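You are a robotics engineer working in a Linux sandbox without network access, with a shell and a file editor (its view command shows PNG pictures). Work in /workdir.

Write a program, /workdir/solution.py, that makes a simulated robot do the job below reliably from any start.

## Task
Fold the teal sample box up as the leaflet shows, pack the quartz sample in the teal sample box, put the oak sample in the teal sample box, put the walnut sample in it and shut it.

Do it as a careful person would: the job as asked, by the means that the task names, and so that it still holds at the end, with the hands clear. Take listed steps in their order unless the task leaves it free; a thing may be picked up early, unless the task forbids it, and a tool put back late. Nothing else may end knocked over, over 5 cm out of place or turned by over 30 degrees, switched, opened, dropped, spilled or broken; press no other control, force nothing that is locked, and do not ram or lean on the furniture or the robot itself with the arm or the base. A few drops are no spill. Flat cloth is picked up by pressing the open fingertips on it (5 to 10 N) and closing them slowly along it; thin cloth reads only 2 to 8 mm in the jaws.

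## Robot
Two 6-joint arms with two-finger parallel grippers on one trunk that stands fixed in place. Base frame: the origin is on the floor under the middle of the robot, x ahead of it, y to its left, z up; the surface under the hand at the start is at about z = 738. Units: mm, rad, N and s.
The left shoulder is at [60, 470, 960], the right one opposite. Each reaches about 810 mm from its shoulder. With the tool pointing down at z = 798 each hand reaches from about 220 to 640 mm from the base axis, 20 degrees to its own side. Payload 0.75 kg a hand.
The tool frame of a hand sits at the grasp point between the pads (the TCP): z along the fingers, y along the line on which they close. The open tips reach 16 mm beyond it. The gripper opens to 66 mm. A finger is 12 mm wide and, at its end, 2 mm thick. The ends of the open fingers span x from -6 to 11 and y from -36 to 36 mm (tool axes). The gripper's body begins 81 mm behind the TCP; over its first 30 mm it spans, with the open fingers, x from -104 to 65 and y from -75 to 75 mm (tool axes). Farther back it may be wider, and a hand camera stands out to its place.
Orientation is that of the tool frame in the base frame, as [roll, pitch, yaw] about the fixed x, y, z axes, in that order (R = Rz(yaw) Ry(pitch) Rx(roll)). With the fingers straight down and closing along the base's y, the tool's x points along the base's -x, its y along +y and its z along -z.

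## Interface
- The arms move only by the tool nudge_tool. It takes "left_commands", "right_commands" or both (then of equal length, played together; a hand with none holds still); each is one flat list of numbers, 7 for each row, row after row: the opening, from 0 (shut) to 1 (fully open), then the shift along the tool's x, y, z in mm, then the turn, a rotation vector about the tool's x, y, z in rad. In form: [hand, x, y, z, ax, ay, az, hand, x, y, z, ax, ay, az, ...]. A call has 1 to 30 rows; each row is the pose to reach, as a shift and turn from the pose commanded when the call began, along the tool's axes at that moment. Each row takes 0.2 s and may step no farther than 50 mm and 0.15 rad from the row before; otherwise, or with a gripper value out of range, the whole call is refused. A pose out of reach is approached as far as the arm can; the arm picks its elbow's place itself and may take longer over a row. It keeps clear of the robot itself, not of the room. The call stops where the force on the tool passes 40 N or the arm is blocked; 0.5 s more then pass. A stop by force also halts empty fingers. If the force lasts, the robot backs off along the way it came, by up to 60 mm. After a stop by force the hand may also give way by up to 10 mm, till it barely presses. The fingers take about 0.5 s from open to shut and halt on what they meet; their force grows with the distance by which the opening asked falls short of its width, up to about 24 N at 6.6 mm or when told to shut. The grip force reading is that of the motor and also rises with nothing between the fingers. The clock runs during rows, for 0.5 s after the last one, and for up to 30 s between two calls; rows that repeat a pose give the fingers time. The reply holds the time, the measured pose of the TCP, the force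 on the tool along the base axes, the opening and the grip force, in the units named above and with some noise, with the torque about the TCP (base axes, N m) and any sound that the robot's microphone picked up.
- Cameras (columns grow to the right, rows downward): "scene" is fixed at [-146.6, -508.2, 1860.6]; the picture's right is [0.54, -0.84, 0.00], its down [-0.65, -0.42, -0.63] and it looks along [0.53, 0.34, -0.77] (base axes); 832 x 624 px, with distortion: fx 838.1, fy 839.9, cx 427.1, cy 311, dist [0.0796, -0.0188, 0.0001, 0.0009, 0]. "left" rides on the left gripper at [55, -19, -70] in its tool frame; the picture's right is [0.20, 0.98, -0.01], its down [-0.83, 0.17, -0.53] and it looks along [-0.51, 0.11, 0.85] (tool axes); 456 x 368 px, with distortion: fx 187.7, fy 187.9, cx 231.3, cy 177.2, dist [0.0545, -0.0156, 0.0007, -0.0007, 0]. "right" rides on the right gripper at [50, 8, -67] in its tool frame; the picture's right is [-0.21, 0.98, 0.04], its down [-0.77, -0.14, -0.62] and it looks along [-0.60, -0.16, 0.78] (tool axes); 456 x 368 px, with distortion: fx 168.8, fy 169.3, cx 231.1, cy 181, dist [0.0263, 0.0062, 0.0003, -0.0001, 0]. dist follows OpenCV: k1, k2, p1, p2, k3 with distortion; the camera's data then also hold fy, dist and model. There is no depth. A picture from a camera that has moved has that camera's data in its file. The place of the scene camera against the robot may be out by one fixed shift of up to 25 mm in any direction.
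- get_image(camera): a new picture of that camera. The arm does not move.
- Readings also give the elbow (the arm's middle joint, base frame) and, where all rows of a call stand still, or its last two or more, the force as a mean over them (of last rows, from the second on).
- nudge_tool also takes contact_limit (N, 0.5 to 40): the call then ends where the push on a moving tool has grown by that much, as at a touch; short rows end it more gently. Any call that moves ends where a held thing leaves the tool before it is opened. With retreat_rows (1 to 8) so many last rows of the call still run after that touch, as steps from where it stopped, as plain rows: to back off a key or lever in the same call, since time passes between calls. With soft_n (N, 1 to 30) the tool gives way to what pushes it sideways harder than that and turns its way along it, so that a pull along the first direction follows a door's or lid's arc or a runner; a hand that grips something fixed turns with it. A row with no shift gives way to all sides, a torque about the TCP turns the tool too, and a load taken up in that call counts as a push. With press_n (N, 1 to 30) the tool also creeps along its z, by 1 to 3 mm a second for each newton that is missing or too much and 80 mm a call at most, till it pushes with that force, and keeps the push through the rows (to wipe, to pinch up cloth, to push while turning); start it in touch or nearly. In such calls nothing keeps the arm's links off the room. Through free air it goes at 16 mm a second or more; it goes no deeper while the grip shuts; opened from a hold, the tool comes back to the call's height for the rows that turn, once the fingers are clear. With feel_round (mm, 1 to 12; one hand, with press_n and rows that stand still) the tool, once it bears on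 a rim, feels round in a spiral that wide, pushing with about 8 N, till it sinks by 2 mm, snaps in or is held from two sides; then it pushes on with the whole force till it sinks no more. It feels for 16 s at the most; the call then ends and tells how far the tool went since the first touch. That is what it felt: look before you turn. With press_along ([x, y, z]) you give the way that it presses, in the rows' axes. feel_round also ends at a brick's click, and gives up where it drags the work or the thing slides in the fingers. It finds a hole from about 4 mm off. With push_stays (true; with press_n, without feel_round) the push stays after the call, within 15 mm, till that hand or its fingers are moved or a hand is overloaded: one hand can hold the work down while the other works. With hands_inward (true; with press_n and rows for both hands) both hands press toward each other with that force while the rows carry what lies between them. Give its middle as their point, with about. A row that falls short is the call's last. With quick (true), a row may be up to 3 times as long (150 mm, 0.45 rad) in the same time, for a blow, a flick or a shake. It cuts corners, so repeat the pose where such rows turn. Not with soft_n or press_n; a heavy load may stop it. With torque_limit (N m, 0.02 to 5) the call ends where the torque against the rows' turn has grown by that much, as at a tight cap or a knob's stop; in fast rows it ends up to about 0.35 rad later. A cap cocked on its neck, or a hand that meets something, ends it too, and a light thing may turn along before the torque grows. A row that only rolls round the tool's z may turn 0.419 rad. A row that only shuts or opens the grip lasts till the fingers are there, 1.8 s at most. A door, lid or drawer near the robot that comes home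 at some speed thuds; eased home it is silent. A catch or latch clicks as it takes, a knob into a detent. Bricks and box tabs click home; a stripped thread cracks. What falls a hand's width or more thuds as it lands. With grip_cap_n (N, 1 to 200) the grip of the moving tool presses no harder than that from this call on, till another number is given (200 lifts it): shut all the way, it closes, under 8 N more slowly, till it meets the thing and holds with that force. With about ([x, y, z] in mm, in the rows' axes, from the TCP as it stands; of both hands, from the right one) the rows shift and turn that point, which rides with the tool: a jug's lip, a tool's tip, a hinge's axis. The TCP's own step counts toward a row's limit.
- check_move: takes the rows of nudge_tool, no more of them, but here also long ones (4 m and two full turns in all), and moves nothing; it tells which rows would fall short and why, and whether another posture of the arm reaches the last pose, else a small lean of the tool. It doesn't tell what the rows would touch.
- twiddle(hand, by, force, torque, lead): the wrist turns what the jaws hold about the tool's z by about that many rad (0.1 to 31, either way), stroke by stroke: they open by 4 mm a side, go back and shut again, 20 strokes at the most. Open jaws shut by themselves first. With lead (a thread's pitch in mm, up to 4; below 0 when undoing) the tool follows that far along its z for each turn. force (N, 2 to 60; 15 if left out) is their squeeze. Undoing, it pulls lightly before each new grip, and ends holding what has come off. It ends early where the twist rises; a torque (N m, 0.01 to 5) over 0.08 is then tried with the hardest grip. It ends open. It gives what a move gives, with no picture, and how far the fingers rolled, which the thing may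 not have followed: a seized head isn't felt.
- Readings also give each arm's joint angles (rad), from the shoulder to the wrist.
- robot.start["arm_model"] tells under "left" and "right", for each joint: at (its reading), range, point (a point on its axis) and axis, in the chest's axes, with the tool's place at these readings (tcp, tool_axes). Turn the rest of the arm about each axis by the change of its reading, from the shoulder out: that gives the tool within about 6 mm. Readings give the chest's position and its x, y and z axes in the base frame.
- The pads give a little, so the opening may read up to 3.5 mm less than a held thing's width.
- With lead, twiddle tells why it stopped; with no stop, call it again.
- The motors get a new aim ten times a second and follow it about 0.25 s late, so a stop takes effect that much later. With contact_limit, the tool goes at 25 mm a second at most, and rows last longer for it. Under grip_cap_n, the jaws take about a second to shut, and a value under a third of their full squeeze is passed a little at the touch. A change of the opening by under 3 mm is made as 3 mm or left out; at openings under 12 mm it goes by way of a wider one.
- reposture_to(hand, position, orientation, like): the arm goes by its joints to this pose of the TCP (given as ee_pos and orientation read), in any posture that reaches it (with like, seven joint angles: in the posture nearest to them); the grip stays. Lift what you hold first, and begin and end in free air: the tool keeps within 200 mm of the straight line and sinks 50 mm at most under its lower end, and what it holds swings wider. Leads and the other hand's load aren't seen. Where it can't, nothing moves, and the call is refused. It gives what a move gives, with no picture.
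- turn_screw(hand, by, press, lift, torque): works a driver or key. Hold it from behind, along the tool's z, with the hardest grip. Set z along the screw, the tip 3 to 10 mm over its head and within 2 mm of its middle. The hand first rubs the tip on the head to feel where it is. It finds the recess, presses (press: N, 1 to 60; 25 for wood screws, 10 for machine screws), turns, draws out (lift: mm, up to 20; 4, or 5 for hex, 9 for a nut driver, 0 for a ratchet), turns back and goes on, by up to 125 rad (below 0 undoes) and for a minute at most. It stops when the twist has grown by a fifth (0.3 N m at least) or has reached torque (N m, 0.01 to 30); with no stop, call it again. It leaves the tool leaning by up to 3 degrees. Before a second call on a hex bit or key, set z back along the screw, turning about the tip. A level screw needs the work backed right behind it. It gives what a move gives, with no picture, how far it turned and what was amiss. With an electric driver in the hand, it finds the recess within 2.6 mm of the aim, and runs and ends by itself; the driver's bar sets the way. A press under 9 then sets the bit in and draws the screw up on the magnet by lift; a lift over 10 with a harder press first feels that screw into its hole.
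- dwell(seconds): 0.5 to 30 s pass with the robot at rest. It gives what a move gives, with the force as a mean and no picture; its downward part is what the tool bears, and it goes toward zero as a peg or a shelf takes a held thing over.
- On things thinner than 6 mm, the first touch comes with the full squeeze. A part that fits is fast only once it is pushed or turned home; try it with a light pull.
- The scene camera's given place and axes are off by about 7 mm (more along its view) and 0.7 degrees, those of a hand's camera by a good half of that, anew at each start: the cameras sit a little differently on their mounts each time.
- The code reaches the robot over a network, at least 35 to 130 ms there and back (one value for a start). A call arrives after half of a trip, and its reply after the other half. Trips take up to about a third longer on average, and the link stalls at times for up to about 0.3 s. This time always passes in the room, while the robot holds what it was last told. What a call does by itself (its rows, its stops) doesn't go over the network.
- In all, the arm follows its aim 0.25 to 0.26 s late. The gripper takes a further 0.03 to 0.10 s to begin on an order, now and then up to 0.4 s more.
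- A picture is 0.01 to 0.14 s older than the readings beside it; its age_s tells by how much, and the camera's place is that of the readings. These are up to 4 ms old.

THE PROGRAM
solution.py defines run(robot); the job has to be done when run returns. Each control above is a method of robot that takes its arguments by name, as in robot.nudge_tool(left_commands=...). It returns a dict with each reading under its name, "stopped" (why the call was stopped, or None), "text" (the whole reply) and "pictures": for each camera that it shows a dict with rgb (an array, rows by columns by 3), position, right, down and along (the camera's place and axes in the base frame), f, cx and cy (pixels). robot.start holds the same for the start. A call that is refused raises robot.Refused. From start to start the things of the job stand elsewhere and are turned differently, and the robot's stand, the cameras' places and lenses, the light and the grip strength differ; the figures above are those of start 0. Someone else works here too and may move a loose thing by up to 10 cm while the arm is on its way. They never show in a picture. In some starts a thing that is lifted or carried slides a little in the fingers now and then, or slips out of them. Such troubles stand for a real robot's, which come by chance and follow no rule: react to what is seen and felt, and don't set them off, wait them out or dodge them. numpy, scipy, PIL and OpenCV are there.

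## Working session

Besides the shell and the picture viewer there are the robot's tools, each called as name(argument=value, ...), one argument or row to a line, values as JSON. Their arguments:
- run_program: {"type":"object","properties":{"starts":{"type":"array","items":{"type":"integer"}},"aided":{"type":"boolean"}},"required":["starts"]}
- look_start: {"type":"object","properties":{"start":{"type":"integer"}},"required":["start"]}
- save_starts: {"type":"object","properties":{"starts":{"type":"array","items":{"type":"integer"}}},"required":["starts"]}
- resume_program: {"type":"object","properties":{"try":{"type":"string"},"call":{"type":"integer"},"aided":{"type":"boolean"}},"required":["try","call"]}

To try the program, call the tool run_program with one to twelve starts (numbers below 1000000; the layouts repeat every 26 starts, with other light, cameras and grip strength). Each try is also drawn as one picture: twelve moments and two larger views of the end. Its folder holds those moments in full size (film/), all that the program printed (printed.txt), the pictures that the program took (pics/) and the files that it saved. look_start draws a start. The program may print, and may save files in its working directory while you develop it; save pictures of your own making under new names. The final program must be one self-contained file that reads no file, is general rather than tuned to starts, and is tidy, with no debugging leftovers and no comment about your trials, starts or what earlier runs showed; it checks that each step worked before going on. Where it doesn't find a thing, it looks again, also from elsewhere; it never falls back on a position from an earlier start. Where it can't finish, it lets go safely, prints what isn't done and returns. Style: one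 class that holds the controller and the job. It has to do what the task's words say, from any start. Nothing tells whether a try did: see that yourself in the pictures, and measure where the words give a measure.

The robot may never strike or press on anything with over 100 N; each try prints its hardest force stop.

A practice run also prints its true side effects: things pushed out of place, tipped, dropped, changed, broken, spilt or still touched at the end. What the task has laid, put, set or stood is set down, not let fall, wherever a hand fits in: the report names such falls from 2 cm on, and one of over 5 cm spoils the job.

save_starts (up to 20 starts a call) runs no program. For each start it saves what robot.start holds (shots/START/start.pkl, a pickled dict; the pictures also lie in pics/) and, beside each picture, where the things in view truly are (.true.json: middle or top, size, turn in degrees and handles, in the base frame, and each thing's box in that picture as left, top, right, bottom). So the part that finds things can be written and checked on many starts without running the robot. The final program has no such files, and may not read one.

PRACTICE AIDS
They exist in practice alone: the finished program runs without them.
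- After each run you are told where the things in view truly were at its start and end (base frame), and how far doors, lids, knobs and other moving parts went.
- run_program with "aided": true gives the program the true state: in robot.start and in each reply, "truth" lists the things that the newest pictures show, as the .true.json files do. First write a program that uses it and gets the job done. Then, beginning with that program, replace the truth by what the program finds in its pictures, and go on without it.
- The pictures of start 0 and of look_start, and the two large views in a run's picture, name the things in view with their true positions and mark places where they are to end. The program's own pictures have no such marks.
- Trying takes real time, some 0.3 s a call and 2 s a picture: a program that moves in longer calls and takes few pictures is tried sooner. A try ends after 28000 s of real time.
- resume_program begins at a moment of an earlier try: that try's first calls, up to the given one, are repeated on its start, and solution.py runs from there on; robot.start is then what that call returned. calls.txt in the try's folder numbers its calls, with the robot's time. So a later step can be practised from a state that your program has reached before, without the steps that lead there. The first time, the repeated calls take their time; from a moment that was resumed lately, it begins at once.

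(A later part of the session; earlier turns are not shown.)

```bash
cd /workdir; ls; wc -l box.py; cat chain.py; cat tools/ed.py; sed -n 1,420p box.py
```

```text
__pycache__
box.py
box_084.py
box_086.py
cam.py
chain.py
dev.py
dev0.py
dev2.py
job.py
job_064.py
job_077.py
job_old.py
kin.py
motion.py
pics
runs
shape.py
shots
sight.py
solution.py
spot.py
start0
tools
v.sh
va.sh
vf.sh
1645 box.py
import sys; sys.path.insert(0,'/workdir')
from dev2 import *
@guarded
def run(s): s.run()
class Ed:
    def __init__(s,p='/workdir/box.py'): s.p=p; s.t=open(p).read()
    def __call__(s,a,b):
        assert s.t.count(a)==1,(s.t.count(a),a)
        s.t=s.t.replace(a,b); open(s.p,'w').write(s.t)
    def between(s,a,z,b): i=s.t.index(a); s(s.t[i:s.t.index(z,i)],b)
rep=Ed()
"""Fold a mailer box from its flat blank, pack three samples in it and shut it.

Lengths are in mm and forces in N. Joint angles are in rad, fold and hand angles in degrees.
The box frame lies in the middle of the box's base: x away from the robot, y toward the lid, z up.

The flat blank serves as the pattern on which the cameras and the arms' joint offsets are calibrated.
Folded card springs back by about half, so each panel is folded well over, measured in the pictures
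and folded again until it stays where it belongs.
"""
import contextlib
import functools
import itertools
import re

import cv2
import numpy as np
from numpy.linalg import norm
from scipy.ndimage import map_coordinates
from scipy.spatial.transform import Rotation

AHEAD, LEFT, UP = np.eye(3)
LEVEL = AHEAD + LEFT

# The arms.
HANDS = ('left', 'right')
CAMERAS = (*HANDS, 'scene')
OTHER = {'left': 'right', 'right': 'left'}
SIDE = {'left': -1.0, 'right': 1.0}
SHOULDER = {'left': np.array([60., 470., 960.]), 'right': np.array([60., -470., 960.])}
UPPER_ARM, FOREARM, WRIST_TO_TCP = np.array([59.55, 0., 300.]), 300., 199.7
JOINT_MIN = np.array([-3.054, -1.815, .035, -3.054, -1.832, -3.054])
JOINT_MAX = np.array([3.054, 1.2217, 3.106, 3.054, 2.199, 3.054])
PLAN_MIN = JOINT_MIN + [.05, .05, .5, .1, .05, .06]
PLAN_MAX = JOINT_MAX - [.05, .06, .05, .1, .05, .06]
STIFFNESS = np.array([70., 300., 310., 88., 150., 10.])  # N m per rad
FRICTION = np.array([2.4, 2.3, 7., 2., 3.2, 2.5]) * 1e-3  # rad by which a joint trails its command
LOAD_FRICTION = np.array([0, 1.64, 0, 0, 1, 0]) * 1e-3  # the same, per N m of weight
SAG = np.array([0, 2.4, 2.2, 8.5, 4.3, 0]) * 1e-3  # rad per N m of weight
FINGERTIP = np.array([4., 0., 16.])
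FINGER_CORNERS = np.array([[8.7, 32.6, 16.], [8.7, -32.6, 16.]])
BODY_BALLS = [[0, y, -102, 29] for y in (-54, -20, 20, 54)] + [[-77, 0, -115, 40], [0, 0, -150, 38], [0, 0, -200, 40]]
FINGER_BALLS = [[12, 13, -60, 16], [-12, 13, -60, 16], [0, 10, -35, 16], [1, 7, -15, 11], [2, 3, 3, 6]]
PLATFORM_FRONT, PLATFORM_TOP = 185., 833.
OPEN = 66.


def mirrored(half):
    return half + [(-x, y) for x, y in half[::-1]]


def blank_panels():
    """Each panel's parent, a point on its crease, its direction from the crease and its outline."""
    panels = {
        'base': (None, 0 * LEFT, 0 * LEFT, mirrored([(91.5, -96.5), (91.5, 96.6)])),
        'front wall': ('base', -96.5 * LEFT, -LEFT, mirrored([(92.5, -147.5), (92.5, -96.5)])),
        'wall top': ('front wall', -147.5 * LEFT, -LEFT, mirrored([(89, -154.5), (89, -147.5)])),
        'inner wall': ('wall top', -154.5 * LEFT, -LEFT, mirrored(
            [(33, -204.5), (34, -207.4), (66, -207.4), (67, -204.5), (85.6, -204.5), (88.5, -154.5)])),
        'back wall': ('base', 96.6 * LEFT, LEFT, mirrored([(90.5, 96.6), (90.5, 147.7)])),
        'lid': ('back wall', 147.7 * LEFT, LEFT, mirrored([(87, 147.7), (87, 330.7)])),
        'flap': ('lid', 330.7 * LEFT, LEFT, mirrored([(80.9, 330.7), (69.1, 373)]))}
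    for side, k in (('near ', -1), ('far ', 1)):
        for name, parent, crease, out, outline in (
                ('side', 'base', 91.5, k * AHEAD, [(91.5, -93), (142.5, -93), (142.5, 93), (91.5, 93)]),
                ('front ear', side + 'side', 93, -LEFT,
                 [(94.3, -153.2), (131, -153), (140.4, -133.7), (140.6, -93), (94.3, -93)]),
                ('back ear', side + 'side', 93, LEFT,
                 [(94.3, 93), (140.6, 93), (140, 132.5), (130.5, 151.3), (94.3, 151.6)]),
                ('wing', 'lid', 87, k * AHEAD,
                 [(87, 154), (99.8, 158.2), (111.2, 169.8), (120.1, 184), (128, 200), (128, 306.8), (87, 323)])):
            panels[side + name] = parent, crease * out, out, [(k * x, y) for x, y in outline][::k]
    return panels


# The box.
PANELS = blank_panels()
EARS = [name for name in PANELS if name.endswith(' ear')]
FRONT, BACK = ('front wall', 'wall top'), ('back wall', 'lid')
CREASE_MOMENT = 230.  # N mm at which a long crease yields
TRAY_PLACE, LID_PLACE = (419., 0.), (415., -105.)  # where both hands reach the tray, and the lid
# To fold a panel that lies flat: the hand, its place along the crease, the fingers' direction at first and
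# at last, the spot that the other hand pins, and the push against the panel's edge.
FLAT_FOLDS = {
    'near side': ('right', 5, (.22, .25, -.95), (0, .25, -1), (45, 18), 14),
    'far side': ('right', -60, (-.23, .62, -.75), (0, .6, -.8), (-55, -48), 14),
    'front wall': ('right', 0, (.15, .25, -.95), (0, .3, -.95), (0, 50), 9),
    'far wing': ('left', 212, (-.24, -.4, -.9), (0, -.35, -.95), (-45, 195), 15),
    'near wing': ('right', 212, (.22, .35, -.92), (0, .35, -.95), (40, 222), 12),
    'flap': ('left', 0, (.3, -.24, -.92), (.2, 0, -1), (0, 170), 14)}

# The samples, in their order, each with its place and turn in the box.
SLOTS = {'quartz': (0, 38, 0), 'oak': (35, -34, 90), 'walnut': (-35, -34, 90)}
# How each looks beside its white label: its brightness, its warmth, and how much of the label its name leaves blank.
LOOKS = {'quartz': (.46, -.01, 0), 'oak': (.62, .25, .3), 'walnut': (.34, .14, 0)}
SAMPLE_CORNERS = np.array([[x, y, 0] for x in (-40, 40) for y in (-24, 24)])
SAMPLE_TOP = 18.5
LABEL = np.array([12.3, -10.8, 0])

# The map of the table.
AREA, CELL = ((150, 820), (-850, 500)), 5.
GRID = np.stack(np.meshgrid(*[np.arange(*span, CELL) for span in AREA], indexing='ij'), -1)


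def unit(v):
    return np.asarray(v, float) / norm(v)


def rot_x(a):
    c, s = np.cos(a), np.sin(a)
    return np.array([[1, 0, 0], [0, c, -s], [0, s, c]])


def rot_y(a):
    c, s = np.cos(a), np.sin(a)
    return np.array([[c, 0, s], [0, 1, 0], [-s, 0, c]])


def rot_z(a):
    c, s = np.cos(a), np.sin(a)
    return np.array([[c, -s, 0], [s, c, 0], [0, 0, 1]])


def rotvec(R):
    return Rotation.from_matrix(R).as_rotvec()


def rotmat(v):
    return Rotation.from_rotvec(v).as_matrix()


def pose(R, p):
    T = np.eye(4)
    T[:3, :3], T[:3, 3] = R, p
    return T


def shifted(p):
    return pose(np.eye(3), p)


def lift(T, z):
    return shifted(z * UP) @ T


def inv(T):
    return pose(T[:3, :3].T, -T[:3, :3].T @ T[:3, 3])


def apply(T, points):
    return np.asarray(points, float) @ T[:3, :3].T + T[:3, 3]


def blend(A, B, u):
    return pose(A[:3, :3] @ rotmat(u * rotvec(A[:3, :3].T @ B[:3, :3])), A[:3, 3] + u * (B[:3, 3] - A[:3, 3]))


def strides(A, B, mm, rad):
    """How many steps of this size lie between two poses."""
    return max(norm(B[:3, 3] - A[:3, 3]) / mm, norm(rotvec(A[:3, :3].T @ B[:3, :3])) / rad)


def turned(a, b, degrees):
    """The direction a, turned toward b."""
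    return np.cos(np.radians(degrees)) * a + np.sin(np.radians(degrees)) * b


def tilted(azimuth, tilt, closing):
    """Fingers that close along the azimuth 'closing' and are then tilted from straight down toward 'azimuth'."""
    return rotmat(np.radians(tilt) * turned(-LEFT, AHEAD, azimuth)) @ rot_z(np.radians(closing - 90)) @ rot_y(np.pi)


def facing(along, edge):
    """Fingers that point one way, with their inner faces along the direction 'edge'."""
    z = unit(along)
    y = unit(np.cross(z, edge))
    return np.c_[np.cross(y, z), y, z]


def chain(hand, q):
    """The tool's pose, and a point on each joint's axis and these axes."""
    side, shoulder = SIDE[hand], SHOULDER[hand]
    R0 = rot_z(side * q[0])
    R1 = R0 @ rot_y(q[1])
    R2 = R1 @ rot_y(q[2])
    R3 = R2 @ rot_z(side * q[3])
    R4 = R3 @ rot_y(q[4])
    R5 = R4 @ rot_z(side * q[5])
    elbow = shoulder + R1 @ UPPER_ARM
    wrist = elbow + FOREARM * R2[:, 2]
    points = np.array([shoulder, shoulder, elbow, wrist, wrist, wrist])
    axes = np.array([side * UP, R0[:, 1], R0[:, 1], side * R2[:, 2], R3[:, 1], side * R4[:, 2]])
    return pose(R5, wrist + WRIST_TO_TCP * R5[:, 2]), points, axes


def forward(hand, q):
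    return chain(hand, q)[0]


def jacobian(hand, q, point=(0, 0, 0)):
    T, points, axes = chain(hand, q)
    return np.vstack([np.cross(axes, apply(T, point) - points).T, axes.T])


def postures(hand, T):
    """The joint angles for a tool pose, with the wrist bent either way."""
    side, upper, knee = SIDE[hand], norm(UPPER_ARM), np.arctan2(UPPER_ARM[0], UPPER_ARM[2])
    wrist = T[:3, 3] - WRIST_TO_TCP * T[:3, 2] - SHOULDER[hand]
    yaw = np.arctan2(wrist[1], wrist[0])
    bend = np.arccos(np.clip((wrist @ wrist - upper ** 2 - FOREARM ** 2) / (2 * upper * FOREARM), -1, 1))
    pitch = np.arctan2(norm(wrist[:2]), wrist[2]) - np.arctan2(FOREARM * np.sin(bend), upper + FOREARM * np.cos(bend))
    M = (rot_z(yaw) @ rot_y(pitch + bend)).T @ T[:3, :3]
    return [np.array([side * yaw, pitch - knee, bend + knee, side * np.arctan2(k * M[1, 2], k * M[0, 2]),
                      k * np.arccos(np.clip(M[2, 2], -1, 1)), side * np.arctan2(k * M[2, 1], -k * M[2, 0])])
            for k in (1, -1)]


def gravity(hand, q):
    """The torque of the arm's weight at each joint (N m)."""
    T, P, axes = chain(hand, q)
    links = ((1, .79, P[1] + .7 * (P[2] - P[1])), (2, .74, P[2] + .62 * (P[3] - P[2])),
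             (5, .85, apply(T, [-4, 0, -105])))
    return sum(mass * 9.81e-3 * (np.cross(centre - P, -UP) * axes).sum(1) * (np.arange(6) <= joint)
               for joint, mass, centre in links)


def within_reach(hand, T):
    """A pose in free air, drawn toward the shoulder as far as the arm's length asks."""
    wrist = T[:3, 3] - 215 * T[:3, 2] - SHOULDER[hand]
    return shifted(-wrist * max(0, 1 - 560 / norm(wrist))) @ T


def camera_pose(picture):
    u, _, v = np.linalg.svd(np.array([picture['right'], picture['down'], picture['along']], float).T)
    return pose(u @ v, picture['position'])


def lens(view):
    return np.array([[view['f'], 0, view['cx']], [0, view['fy'], view['cy']], [0, 0, 1]]), np.array(view['dist'], float)


def project(view, points):
    """The pixels of points given in the camera's axes."""
    x, y = (points[..., i] / np.maximum(points[..., 2], 1e-3) for i in (0, 1))
    k1, k2, p1, p2, k3 = view['dist']
    r2, a, b = np.minimum(x * x + y * y, 3.5), np.clip(x, -2, 2), np.clip(y, -2, 2)
    radial = 1 + r2 * (k1 + r2 * (k2 + r2 * k3))
    return np.stack([view['cx'] + view['f'] * (x * radial + 2 * p1 * a * b + p2 * (r2 + 2 * a * a)),
                     view['cy'] + view['fy'] * (y * radial + 2 * p2 * a * b + p1 * (r2 + 2 * b * b))], -1)


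def tealness(rgb):
    return (rgb[..., 1] + .4 * rgb[..., 2] - 1.4 * rgb[..., 0]) / (rgb.sum(-1) + 30)


def blur(image, sigma):
    return cv2.GaussianBlur(np.float32(image), (0, 0), sigma)


def grow(image, size):
    return cv2.dilate(np.float32(image), np.ones((size, size)))


def morph(image, kind, size):
    return cv2.morphologyEx(image, kind, np.ones((size, size)))


def descend(residuals, x, spread, scales):
    """Robust least squares with a prior on x; one step for each scale, beyond which a residual counts little."""
    for scale in scales:
        r = residuals(x)
        J = np.array([residuals(x + .2 * e) - residuals(x - .2 * e) for e in np.eye(len(x))]).T / .4
        weight = 1 / (1 + (r / scale) ** 2) ** 2 / (4 * scale ** 2)
        x = x - np.linalg.solve(J.T @ (J * weight[:, None]) + np.diag(1 / spread ** 2),
                                J.T @ (weight * r) + x / spread ** 2)
    return x


def panel_poses(fold):
    """Each panel's move from its place in the flat blank. The two creases of the wall top bend alike."""
    poses = {'base': np.eye(4)}
    for name, (parent, crease, out, _) in list(PANELS.items())[1:]:
        a = np.radians(fold['wall top' if name == 'inner wall' else name])
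        R = rot_y(-a * out[0]) if out[0] else rot_x(a * out[1])
        poses[name] = poses[parent] @ pose(R, crease - R @ crease)
    return np.array(list(poses.values()))


def on_lid(wall, lid, r, outside=2):
    """The point at r from the lid's crease, for these folds of the back wall and the lid."""
    return (PANELS['back wall'][1] + 51 * turned(LEFT, UP, wall) + r * turned(LEFT, UP, wall + lid)
            + outside * turned(LEFT, UP, wall + lid - 90))


def on_front(wall, roll, r, outside=0):
    """The point at r from the inner wall's crease, for these folds of the front wall and the wall top."""
    return PANELS['front wall'][1] + sum(length * turned(-LEFT, UP, wall + a) for length, a in (
        (51, 0), (7, roll), (r, 2 * roll), (outside, 2 * roll - 90)))


def border(a, b):
    """Points along the four sides of a rectangle with the half sizes a and b."""
    u = np.linspace(-.85, .85, 14)[:, None]
    return np.array([k * a * AHEAD + u * b * LEFT for k in (1, -1)] + [u * a * AHEAD + k * b * LEFT for k in (1, -1)])


def cell(points):
    index = np.round((np.asarray(points)[..., :2] - GRID[0, 0]) / CELL)
    return np.int32(np.clip(index, 0, np.array(GRID.shape[:2]) - 1))


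def hull_cells(points):
    cells = np.zeros(GRID.shape[:2], np.uint8)
    return cv2.fillConvexPoly(cells, cv2.convexHull(cell(points)[:, ::-1].copy()), 1) > 0


def depth(cells):
    """How far each cell lies inside an area."""
    return CELL * cv2.distanceTransform(np.uint8(cells), cv2.DIST_L2, 0)


class BoxPacker:
    """The controller of both arms, and the job. A step that goes wrong raises RuntimeError."""

    def __init__(self, robot):
        self.robot, self.last = robot, robot.start
        self.mount = {}
        for hand in HANDS:
            R = Rotation.from_euler('xyz', self.last[hand + '_orientation']).as_matrix()
            self.mount[hand] = inv(pose(R, self.last[hand + '_ee_pos'])) @ camera_pose(self.last['pictures'][hand])
        # Per camera: its shift, its turn (mrad) and the bias of its edges (px); for a hand also the offsets of
        # the joints (mrad) and the shift of the shoulder.
        self.cal = {'scene': np.zeros(7), 'left': np.zeros(16), 'right': np.zeros(16)}
        self.want = {hand: self.joints(hand) for hand in HANDS}  # where the joints are meant to be
        self.cmd = {hand: self.resting_command(hand) for hand in HANDS}  # the poses last commanded
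        self.lean = {hand: np.zeros(6) for hand in HANDS}  # which way each joint's friction is loaded
        self.jaw = {hand: min(OPEN, self.width(hand)) for hand in HANDS}
        self.finger_y = dict.fromkeys(HANDS, 0.)  # where across the jaws the working fingertip is
        self.force = {hand: np.zeros(3) for hand in HANDS}  # what that fingertip is to exert
        self.pushing = dict(self.force)  # how far the commands have got toward that
        self.rows, self.carrying, self.clicks = [], False, 0
        self.box = shifted(740 * UP)
        self.fold = dict.fromkeys(PANELS, 0.)
        self.samples = {}
        self.table = np.zeros(GRID.shape[:2], bool)
        self.inset = 0  # how much farther from the robot the table's edge makes it work
        self.outline = self.outline_distances()
        self.mesh = self.panel_mesh()

    # ------------------------------------------------------------------ the arms

    def joints(self, hand):
        """The measured joint angles, refined by the finer reading of the tool's position."""
        q = np.delete(self.last[hand + '_joint angles'], 2)
        J = jacobian(hand, q)[:3]
        miss = self.last[hand + '_ee_pos'] - forward(hand, q)[:3, 3]
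        return q + J.T @ np.linalg.solve(J @ J.T + 1e4 * np.eye(3), miss)

    def width(self, hand):
        return self.last[hand + '_gripper_width']

    def resting_command(self, hand):
        q = self.joints(hand)
        return forward(hand, q - .76 * SAG * gravity(hand, q))

    def arm(self, hand, q):
        """The chain as it truly stands for these joint readings."""
        offsets, shift = self.cal[hand][7:13] * 1e-3, self.cal[hand][13:]
        T, points, axes = chain(hand, q + offsets)
        return shifted(shift) @ T, points + shift, axes

    def tip(self, hand):
        return self.arm(hand, self.joints(hand))[0] @ shifted(FINGERTIP)

    def goal(self, hand):
        return self.arm(hand, self.want[hand])[0] @ shifted(FINGERTIP)

    def lag(self, hand):
        """How far the working fingertip is short of its goal, along the box's axes."""
        point = self.finger_y[hand] * LEFT
        return (apply(self.goal(hand), point) - apply(self.tip(hand), point)) @ self.box[:3, :3]

    def leverage(self, hand, q):
        return jacobian(hand, q + self.cal[hand][7:13] * 1e-3, FINGERTIP + self.finger_y[hand] * LEFT)[:3]

    def balls(self, hand, q):
        """Spheres that wrap the hand and forearm: their centres and radii, and the last joint that moves each."""
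        T, P, _ = self.arm(hand, q)
        fingers = [[x, k * (self.jaw[hand] / 2 + y), z, r] for k in (1, -1) for x, y, z, r in FINGER_BALLS]
        balls = np.array([*BODY_BALLS, [*self.mount[hand][:3, 3] - 8 * UP, 17], *fingers])
        centres = np.vstack([apply(T, balls[:, :3]), [P[3] + u * (P[2] - P[3]) for u in (.15, .3, .5)]])
        return centres, np.r_[balls[:, 3], [34] * 3], np.r_[[5] * len(balls), [2] * 3]

    def gaps(self, centres, radii, other):
        """Clearances from the robot's platform, the table and the other arm, and the ways in which they grow."""
        away = np.maximum(centres - [PLATFORM_FRONT, 0, PLATFORM_TOP], 1e-3) * (AHEAD + UP)
        yield norm(away, axis=1) - radii - 10, away / norm(away, axis=1, keepdims=True)
        yield np.where(radii > 16, centres[:, 2] - radii - self.box[2, 3] - 8, 99), np.tile(UP, (len(radii), 1))
        if other is not None:
            gap = norm(centres[:, None] - other[0], axis=2) - radii[:, None] - other[1] - 10
            away = centres - other[0][gap.argmin(1)]
            yield gap.min(1), away / norm(away, axis=1, keepdims=True)

    def solve(self, hand, T, near, other, stay):
        """Joints for a tip pose, with the orientation giving way to limits and obstacles; also both misses."""
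        q, work = near.copy(), self.finger_y[hand] * LEFT
        for step in range(40):
            F, points, axes = self.arm(hand, q)
            tip, over = apply(F, FINGERTIP + work), np.clip(q, PLAN_MIN, PLAN_MAX) - q
            miss, twist = apply(T, work) - tip, rotvec(T[:3, :3] @ F[:3, :3].T)
            J = [3 * np.cross(axes, tip - points).T, 25 * axes.T, stay * np.eye(6), np.diag(600. * (over != 0))]
            errors, overlap = [3 * miss, 25 * twist, stay * (near - q), 600 * over], 0
            centres, radii, joint = self.balls(hand, q)
            for gap, way in self.gaps(centres, radii, other):
                for i in np.flatnonzero(gap < 0):
                    J.append(1.5 * np.cross(axes, centres[i] - points) @ way[i] * (np.arange(6) <= joint[i]))
                    errors.append([-1.5 * gap[i]])
                    overlap = max(overlap, -gap[i])
            J = np.vstack(J)
            change = np.linalg.solve(J.T @ J + (20 + 2 * step ** 2) * np.eye(6), J.T @ np.concatenate(errors))
            q = q + change * .25 / max(abs(change).max(), .25)
```

```bash
cd /workdir; sed -n 420,830p box.py
```

```text
            q = q + change * .25 / max(abs(change).max(), .25)
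            if abs(change).max() < 2e-4:
                break
        return q, max(norm(miss), overlap / 3, 100 * abs(over).max()), norm(twist)

    def best_posture(self, hand, T, other):
        offsets = self.cal[hand][7:13] * 1e-3
        options = [self.solve(hand, T, np.clip(q - offsets, PLAN_MIN, PLAN_MAX), other, .3)
                   for q in postures(hand, T @ shifted(-FINGERTIP))]
        q, miss, _ = min(options, key=lambda o: o[1] + 3 * o[2] + .15 * abs(o[0][3]) + .03 * abs(o[0][5]))
        if miss > 2:
            raise RuntimeError(f'the {hand} hand cannot reach {T[:3, 3].round()}')
        return q

    def command(self, hand):
        """The pose to ask for, so that the soft joints come where they are meant to be and push as they should."""
        q = self.want[hand]
        weight = gravity(hand, q)
        push = self.leverage(hand, q).T @ self.pushing[hand] * 1e-3 / STIFFNESS
        lead = (FRICTION + LOAD_FRICTION * abs(weight)) * self.lean[hand]
        return forward(hand, np.clip(q + lead - SAG * weight + push, JOINT_MIN, JOINT_MAX))

    def play(self, tracks, jaws=None, rate=5, gentle=False, later=False):
        """Run rows of joint angles while the forces change by at most 'rate' a row; 'later' joins the next call."""
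        count = len(next(iter(tracks.values())))
        for k in range(count):
            for hand, track in tracks.items():
                step, change = track[k] - self.want[hand], self.force[hand] - self.pushing[hand]
                swap = np.clip(step / .0003, -.17, .17) if gentle else step / .0015
                self.lean[hand] = np.clip(self.lean[hand] + swap, -1, 1)
                self.pushing[hand] = self.pushing[hand] + change / min(count - k, norm(change) // rate + 1)
                self.want[hand] = track[k]
            self.jaw.update({hand: widths[k] for hand, widths in (jaws or {}).items()})
            self.rows.append({hand: (self.command(hand), self.jaw[hand]) for hand in tracks})
        if not later:
            self.send()

    def call(self, control, **arguments):
        try:
            reply = getattr(self.robot, control)(**arguments)
        except self.robot.Refused as refusal:
            raise RuntimeError(f'{control} was refused: {refusal}') from refusal
        self.clicks += sum(line.count('click') for line in reply['text'].split('\n') if 'heard' in line)
        return reply

    def send(self):
        """Send the waiting rows, cut into steps and calls that the robot takes."""
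        rows, self.rows, slips = self.rows, [], 0
        while rows:
            fine = [{hand: (self.cmd[hand], 0) for hand in rows[0]}]
            for new in rows:
                old = fine[-1]
                n = 1 + int(max(strides(old[hand][0], new[hand][0], 48, .14) for hand in new))
                fine += [{hand: (blend(old[hand][0], T, (i + 1) / n), jaw) for hand, (T, jaw) in new.items()}
                         for i in range(n)]
            commands = {hand + '_commands': [] for hand in fine[0]}
            for row in fine[1:31]:
                for hand, (T, jaw) in row.items():
                    D = inv(self.cmd[hand]) @ T
                    commands[hand + '_commands'] += np.r_[np.clip(jaw / OPEN, 0, 1), D[:3, 3], rotvec(D[:3, :3])].tolist()
            self.last = self.call('nudge_tool', **commands)
            text, stop = self.last['text'], self.last['stopped']
            cut = re.search(r'stopped in row (\d+)', text) or re.search(r'arm can: row (\d+)', text)
            done = int(cut.group(1)) if cut else len(fine[1:31])
            self.cmd.update({hand: T for hand, (T, _) in fine[done].items()})
            rows = fine[done + 1:]
            if stop:
                self.cmd = {hand: self.resting_command(hand) for hand in HANDS}
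            if stop and 'left the tool' in stop and not self.carrying and slips < 5:
                # Card that slides out from between the fingers is no mishap.
                both = {hand: (self.command(hand), self.jaw[hand]) for hand in HANDS}
                rows, slips = [{**both, **row} for row in rows or fine[-1:]], slips + 1
            elif stop or cut:
                for hand in HANDS if stop else fine[0]:
                    self.want[hand] = self.joints(hand)
                raise RuntimeError(stop or 'a pose was out of reach')

    def resync(self):
        """In free air, make the robot's commanded poses exactly those that are on record here."""
        for hand, T in self.cmd.items():
            try:
                self.last = self.call('reposture_to', hand=hand, position=T[:3, 3].tolist(),
                                      orientation=Rotation.from_matrix(T[:3, :3]).as_euler('xyz').tolist(),
                                      like=np.insert(self.want[hand], 2, 0).tolist())
            except RuntimeError as trouble:
                print(trouble)

    def path(self, speed=60, hold=0, jaw=None, rate=5, gentle=False, later=False, **poses):
        """Take the hands that are named along straight lines through tip poses, and rest for 'hold' rows."""
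        poses = {hand: [self.goal(hand), *(P if isinstance(P, list) else [P])] for hand, P in poses.items()}
        tracks = {hand: [self.want[hand]] for hand in HANDS}
        for k in range(1, len(next(iter(poses.values())))):
            n = 1 + int(max(strides(P[k - 1], P[k], .2 * speed, np.clip(.0015 * speed, .04, .125))
                            for P in poses.values()))
            for i, (hand, P) in itertools.product(range(n), poses.items()):
                other = self.balls(OTHER[hand], tracks[OTHER[hand]][-1])
                q, miss, _ = self.solve(hand, blend(P[k - 1], P[k], (i + 1) / n), tracks[hand][-1], other, 8)
                if miss > 2:
                    raise RuntimeError(f'the {hand} hand cannot reach {P[k][:3, 3].round()}')
                tracks[hand].append(q)
        parts = np.int32(np.max([abs(np.diff(tracks[hand], axis=0)).max(1) for hand in poses], 0) // .2 + 1)
        tracks = {hand: [a + (b - a) * (i + 1) / n for a, b, n in zip(Q, Q[1:], parts) for i in range(n)] + Q[-1:] * hold
                  for hand, Q in tracks.items() if hand in poses}
        jaws = {hand: np.r_[np.linspace(self.jaw[hand], width, parts.sum() + 1)[1:], [width] * hold]
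                for hand, width in (jaw or {}).items()}
        self.play(tracks, jaws, rate, gentle, later)

    def move(self, hand, *poses, **options):
        self.path(**options, **{hand: list(poses)})

    def work(self, hand, *poses, **options):
        """Move one hand while the other stays and takes up its force."""
        self.path(**options, **{hand: list(poses), OTHER[hand]: [self.goal(OTHER[hand])] * len(poses)})

    def rise(self, height, *hands):
        self.path(speed=120, **{hand: lift(self.goal(hand), height) for hand in hands})

    def swing(self, **poses):
        """Go through free air by the joints."""
        ends, longest = {}, 0
        for hand, T in poses.items():
            other = OTHER[hand]
            settled = other in ends or other not in poses
            ends[hand] = self.best_posture(hand, T, self.balls(other, ends.get(other, self.want[other])) if settled else None)
            way = [forward(hand, q) for q in np.linspace(self.want[hand], ends[hand], 9)]
            longest = max(longest, *(strides(A, B, 36, .125) for A, B in zip(way, way[1:])))
        eased = .5 - .5 * np.cos(np.linspace(0, np.pi, int(4 * np.pi * longest) + 3)[1:, None])
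        self.play({hand: self.want[hand] + eased * (q - self.want[hand]) for hand, q in ends.items()})

    def grip(self, hand, width, rows=1):
        self.jaw[hand] = width
        self.play({hand: [self.want[hand]] * rows})

    def exert(self, hand, force, rows):
        self.force[hand] = force
        self.play({hand: [self.want[hand]] * rows})

    def push(self, hand, force):
        """Set a hand's force along the box's axes; a hand that pins the box leans against it."""
        other = OTHER[hand]
        self.force[hand] = self.box[:3, :3] @ force
        if self.force[other][2]:
            self.force[other] = -.55 * self.force[hand] * LEVEL + self.force[other] * UP

    def bear(self, hand, way, most):
        """Push harder along a way (box frame), by what the fingertip's lag asks."""
        along = self.box[:3, :3] @ way
        give = ((along @ self.leverage(hand, self.want[hand])) ** 2 / STIFFNESS).sum() * 1e-3
        for _ in range(3):
            self.exert(hand, along * np.clip(norm(self.force[hand]) + self.lag(hand) @ way / give, 0, most), 2)

    def pin(self, hand, T, force):
        self.move(hand, lift(T, 12), speed=120)
        self.move(hand, lift(T, 1))
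        self.exert(hand, -force * UP, 4)

    def unpin(self, hand):
        self.exert(hand, 0 * UP, 4)
        self.move(hand, *[lift(self.goal(hand), z) for z in (3, 7, 12, 110)], speed=150)

    def let_go(self):
        """Stop pushing, open the jaws a little and draw both hands clear, as far as that goes."""
        self.rows, self.carrying = [], False
        for hand in HANDS:
            self.force[hand], self.finger_y[hand] = 0 * UP, 0.
            self.jaw[hand] = np.clip(self.width(hand) + 12, 25, OPEN)
        with contextlib.suppress(RuntimeError):
            self.play({hand: [self.want[hand]] * 3 for hand in HANDS}, rate=99)
        for hand in HANDS:
            T = self.goal(hand)
            rise = max(5, self.box[2, 3] + (300 if self.fold['back wall'] > 8 else 140) - T[2, 3])
            back = -min(rise, 60) * T[:3, 2] * LEVEL
            for aside in (back, 0 * back):
                with contextlib.suppress(RuntimeError):
                    self.move(hand, lift(T, 2), lift(T, 4), *[shifted(aside) @ lift(T, z) for z in (min(rise, 60), rise)])
                    break

    def at(self, point, R, across=0):
        """The hand pose that puts the spot this far across the jaws at a point of the box frame."""
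        return self.box @ pose(R, point - across * R[:, 1])

    def reaching(self, hand, point, closing):
        """The fingertips at a point, tilted away from the shoulder no more than the reach asks."""
        x, y, _ = point - SHOULDER[hand]
        tilt = np.arcsin(np.clip((np.hypot(x, y) - 555) / 215, 0, .8))
        return pose(tilted(np.degrees(np.arctan2(y, x)), np.degrees(tilt), closing), point)

    def one_finger(self, point, R, side):
        """The lowest corner of the open finger on this side at a point of the box frame."""
        return self.at(point + 4.5 * abs(R[2, 0]) * UP, R, FINGER_CORNERS[0, 1] * np.sign(R[:, 1] @ side))

    def pinning(self, hand, x, y):
        return self.at([x, y, 4], facing([-.2 * np.sign(x - 20), .45 * SIDE[hand], -1], SIDE[hand] * LEFT))

    def astride(self, point, lean, width=0):
        """Fingers that close along the box's length: one tip at the point, the other 'width' toward the lid."""
        return self.at(point + width / 2 * turned(LEFT, UP, lean), facing(turned(-UP, LEFT, lean), -AHEAD))

    # ------------------------------------------------------------------ pictures and calibration

    def look(self, *cameras):
        return [self.view(camera, self.call('get_image', camera=camera)['pictures'][camera]) for camera in cameras]

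    def view(self, camera, picture):
        view = dict(picture, camera=camera)
        if camera in HANDS:
            q = np.delete(self.last[camera + '_joint angles'], 2)
            T, F = camera_pose(picture) @ inv(self.mount[camera]), forward(camera, q)
            J = jacobian(camera, q) * np.repeat([1, 200], 3)[:, None]
            miss = np.r_[T[:3, 3] - F[:3, 3], 200 * rotvec(T[:3, :3] @ F[:3, :3].T)]
            view['q'] = q + np.linalg.solve(J.T @ J + 400 * np.eye(6), J.T @ miss)
        return view

    def eye(self, view, cal=None):
        """The true pose of the camera that took a view."""
        camera = view['camera']
        cal = self.cal[camera] if cal is None else cal
        seat = pose(rotmat(cal[3:6] * 1e-3), cal[:3])
        if camera in HANDS:
            return shifted(cal[13:]) @ forward(camera, view['q'] + cal[7:13] * 1e-3) @ self.mount[camera] @ seat
        return camera_pose(view) @ seat

    def from_above(self, view, image, area, step, height):
        """An image of a view, laid out on a level plane: rows along x, columns along y."""
        x, y = np.meshgrid(*[np.arange(*span, step) for span in area], indexing='ij')
        points = apply(inv(self.eye(view)), np.stack([x, y, np.full_like(x, height)], -1))
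        pixels = np.float32(project(view, points))
        pixels[points[..., 2] < 10] = -9
        return cv2.remap(image, pixels[..., 0], pixels[..., 1], cv2.INTER_CUBIC)

    @staticmethod
    def outline_distances():
        """A map, in mm steps, of the signed distance to the flat blank's outline."""
        card = np.zeros((3600, 2400), np.uint8)
        for *_, outline in PANELS.values():
            cv2.fillPoly(card, [np.int32(np.round(np.add(outline, [300, 370]) * 4))], 1)
        for slot in (232, 333):
            card[1114:1132, 4 * slot:4 * (slot + 35)] = 0
        outside, inside = (cv2.distanceTransform(mask, cv2.DIST_L2, 0) for mask in (1 - card, card))
        return (outside - inside)[::4, ::4] / 4 + .12

    def off_blank(self, x, y):
        return map_coordinates(self.outline, [y + 370, x + 300], order=1, mode='nearest', output=float)

    @staticmethod
    def traced(view):
        """A view with its teal and its wood marked, and with the rays along which the two meet."""
        rgb = blur(view['rgb'], .6)
        tint = tealness(blur(rgb, .8))
        teal, wood = tint > .15, (tint < -.02) & (rgb[..., 0] > 60)
        beside, rim = wood & (grow(teal, 15) > 0), np.zeros((0, 3))
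        if beside.sum() > 50:
            ground, card = unit(np.median(rgb[beside], 0)), np.median(rgb[teal], 0)
            share = rgb @ (card - ground * (card @ ground))
            share = share / np.maximum(grow(cv2.blur(share, (3, 3)), 7), 1) - .5
            between, pixels = (grow(teal, 5) > 0) & (grow(wood, 7) > 0), []
            for dy, dx in ((0, 1), (1, 0)):
                beyond = np.roll(share, (-dy, -dx), (0, 1))
                y, x = np.add(np.nonzero((between & (share * beyond < 0))[2:-2, 2:-2]), 2)
                u = share[y, x] / (share[y, x] - beyond[y, x])
                pixels.append(np.c_[x + dx * u, y + dy * u])
            pixels = np.vstack(pixels)[::3, None].copy()
            if len(pixels) > 13:
                rays = cv2.undistortPointsIter(pixels, *lens(view), None, None, (3, 30, 1e-9))[:, 0]
                rim = np.c_[rays, np.ones(len(rays))]
        return dict(view, teal=teal, wood=wood, rim=rim)

    def misfit(self, view, eye):
        """How far (px) the rim in a view lies from the flat blank's outline, for a camera pose in the box frame."""
        rays = view['rim'] @ eye[:3, :3].T
        far = (1.5 - eye[2, 3]) / np.minimum(rays[:, 2], -.05)
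        return self.off_blank(*(eye[:2, 3] + far[:, None] * rays[:, :2]).T) / (far / view['f'] + .5)

    def finger_pixels(self, views):
        """Where the outer corners of the open fingertips show in the pictures of one hand."""
        grey, found = blur(np.mean([view['rgb'][..., 1] for view in views], 0), .5), []
        for k, corner in zip((1, -1), FINGER_CORNERS):
            marks = corner + [[0, 0, 0], [-8, 0, 0], [4, 6 * k, -16]]
            pixel, end, back = project(views[0], apply(inv(self.mount[views[0]['camera']]), marks))
            out = unit(unit(pixel - back) + unit(pixel - end))
            across = np.array([-out[1], out[0]])
            for size in (30, 14, 8):
                u, v = np.meshgrid(*[np.linspace(-size, size, 121)] * 2, indexing='ij')
                grid = np.float32(pixel + u[..., None] * out + v[..., None] * across)
                patch = cv2.remap(grey, grid[..., 0], grid[..., 1], cv2.INTER_LINEAR)
                dark = patch < (np.percentile(patch[:20], 15) + np.median(patch[90:, 30:91])) / 2
                parts = cv2.connectedComponents(np.uint8(dark))[1]
                finger = parts == np.bincount(parts[:20].ravel(), minlength=2)[1:].argmax() + 1
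                if finger.any():
                    a, b = (u + v / 2)[finger].max(), (u - v / 2)[finger].max()
                    pixel = pixel + out * (a + b) / 2 + across * (a - b)
            found.append(pixel)
        return np.array(found)

    def calibrate(self, views, scales):
        """Fit the blank's pose, the cameras' seats and the joints' offsets; tells which share of the rim fits."""
        own = {camera: [view for view in views if view['camera'] == camera] for camera in CAMERAS}
        fingers = {hand: self.finger_pixels(own[hand]) for hand in HANDS}
        part = {'scene': slice(4, 11), 'left': slice(11, 27), 'right': slice(27, 43)}
        start = self.box

        def blank(x):
            return start @ pose(rot_z(x[3] * 1e-3), x[:3])

        @functools.lru_cache(maxsize=None)
        def errors(camera, place, cal):
            cal, to_blank = np.array(cal), inv(blank(place))
            found = [self.misfit(view, to_blank @ self.eye(view, cal)) - cal[6] for view in own[camera]]
            if camera in HANDS:
                seat = self.mount[camera] @ pose(rotmat(cal[3:6] * 1e-3), cal[:3])
                off = project(own[camera][0], apply(inv(seat), FINGER_CORNERS)) - fingers[camera]
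                found.append(np.tile(.1 * off.ravel(), 1000))
            return np.concatenate(found)

        seat_spread = [4] * 3 + [6] * 3 + [.3]
        arm_spread = [30] * 3 + [60] * 3 + [4] * 3
        spread = np.array([1e3] * 4 + [20] * 3 + [10] * 3 + [.3] + (seat_spread + arm_spread) * 2)
        x = descend(lambda x: np.concatenate([errors(c, tuple(x[:4]), tuple(x[part[c]])) for c in CAMERAS]),
                    np.concatenate([np.zeros(4), *(self.cal[camera] for camera in part)]), spread, scales)
        self.box, self.cal = blank(x), {camera: x[part[camera]] for camera in CAMERAS}
        return np.mean(np.concatenate([abs(self.misfit(view, inv(self.box) @ self.eye(view))) < 1.5 for view in views]))

    def match_blank(self, views):
        """The flat blank's rough pose, by matching its shape on a map of the table, and how well it matches."""
        plan = sum(self.from_above(view, np.float32(view['teal']) - .7 * np.float32(view['wood']),
                                   ((-200, 1100), (-900, 1000)), 8., self.box[2, 3]) for view in views)
        x, y = np.meshgrid(*[np.arange(-400, 401, 8.)] * 2, indexing='ij')
        found = []
        for a in np.radians(np.arange(-180, 180, 4)):
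            shape = np.float32(self.off_blank(np.cos(a) * x + np.sin(a) * y, np.cos(a) * y - np.sin(a) * x) < 0)
            _, score, _, (column, row) = cv2.minMaxLoc(cv2.matchTemplate(plan, shape, cv2.TM_CCORR))
            found.append((score / shape.sum(), a, 200 + 8 * row, -500 + 8 * column))
        score, a, x, y = max(found)
        return pose(rot_z(a), [x, y, self.box[2, 3]]), score

    def find_blank(self):
        """Find the flat blank from high above the table; gives the views."""
        self.jaw = dict.fromkeys(HANDS, OPEN)
        for x, y, z in ((270, 200, 1080), (300, 380, 1100), (400, 200, 1100)):
            self.swing(**{hand: pose(tilted(0, 0, 90 + 20 * SIDE[hand]), [x, -y * SIDE[hand], z]) for hand in HANDS})
            self.resync()
            views = [self.traced(view) for view in self.look(*CAMERAS)]
            rough, score = self.match_blank(views)
            if score > .9:
                break
        else:
            raise RuntimeError('the flat box is not to be seen')

        def blank(x):
            return rough @ pose(rot_z(x[2] * 1e-3), x * LEVEL)

        self.box = blank(descend(lambda x: np.concatenate([self.misfit(v, inv(blank(x)) @ self.eye(v)) for v in views]),
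                                 np.zeros(3), np.full(3, 1e3), (20, 14, 10, 7, 5, 3, 2, 1.5, 1.5)))
        return views

    def survey(self, views, stands):
        """Look at the flat blank from more stands (azimuth, tilt, closing line, distance) and calibrate on it."""
        views, middle = list(views), apply(self.box, 75 * LEFT)[1]
        for azimuth, tilt, closing, distance in stands:
            poses = {}
            for hand, side in SIDE.items():
                R = tilted(side * azimuth, tilt, 90 + side * (closing - 90))
                aim = apply(self.box, (75 - 185 * side) * LEFT)
                x, y, z = aim - R @ apply(self.mount[hand], distance * unit([0, -.3, 1]))
                place = np.clip(x, 280, 500), middle - side * max(side * (middle - y), 150), max(z, aim[2] + 110)
                poses[hand] = within_reach(hand, pose(R, place))
            with contextlib.suppress(RuntimeError):
                self.swing(**poses)
                views += [self.traced(view) for view in self.look(*HANDS)]
        fitting = self.calibrate(views, (8, 6, 4, 3, 2, 2, 1.5, 1.5, 1.5))
        self.see_samples(views)
        self.map_table(views[:3])
        return fitting > .7

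    # ------------------------------------------------------------------ the box's place and folds

    def panel_mesh(self):
        """Convex hulls of the panels, and short pieces of their cut edges, for drawing the box."""
        hulls, cuts = [], []
        for index, (*_, outline) in enumerate(PANELS.values()):
            hull = cv2.convexHull(np.float32(outline))[:, 0].astype(float)
            hulls.append(hull[np.minimum(np.arange(8), len(hull) - 1)])
            for start, end in zip(hull, np.roll(hull, -1, 0)):
                out = unit([end[1] - start[1], start[0] - end[0], 0])
                points = np.linspace(start, end, int(norm(end - start) / 14) + 2)
                free = self.off_blank(*((points[:-1] + points[1:]) / 2 + 3 * out[:2]).T) > 1
                cuts += [(index, [[*a, -1.5], [*a, 1.5], [*b, 1.5], [*b, -1.5]], out)
                         for a, b in zip(points[:-1][free], points[1:][free])]
        hulls = np.array(hulls)
        normals = (np.roll(hulls, -1, 1) - hulls)[..., ::-1] * [1, -1]
        solid = np.concatenate([np.dstack([hulls, np.full(hulls.shape[:2], z)]) for z in (-1.5, 1.5)], 1)
        owner, quad, out = map(np.array, zip(*cuts))
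        return dict(hull=solid, normal=normals, limit=(normals * hulls).sum(2), owner=owner, quad=quad, out=out)

    @staticmethod
    def subpixels(K, points):
        points = points @ K.T
        return np.int32(16 * points[..., :2] / np.maximum(points[..., 2:], 15))

    def evidence(self, view, scale):
        """A view without distortion as a map: 1 teal, -1 not teal, 0 hidden by the dark robot or a sample."""
        rgb = blur(view['rgb'], .5)
        tint, bright = tealness(rgb), rgb.max(2)
        teal = tint > .15
        around = (tint < .06) & (grow(teal, 25) > 0)
        if min(teal.sum(), around.sum()) < 200:
            return None
        lit = bright > .62 * np.percentile(bright[around], 70)
        high, low = np.median(tint[teal]), np.median(tint[around & lit])
        votes = np.float32(np.clip(1.4 * (2 * tint - high - low) / (high - low), -1, 1))
        votes[(votes < 0) & (grow(lit & (votes < 0), 3) == 0)] = 0
```

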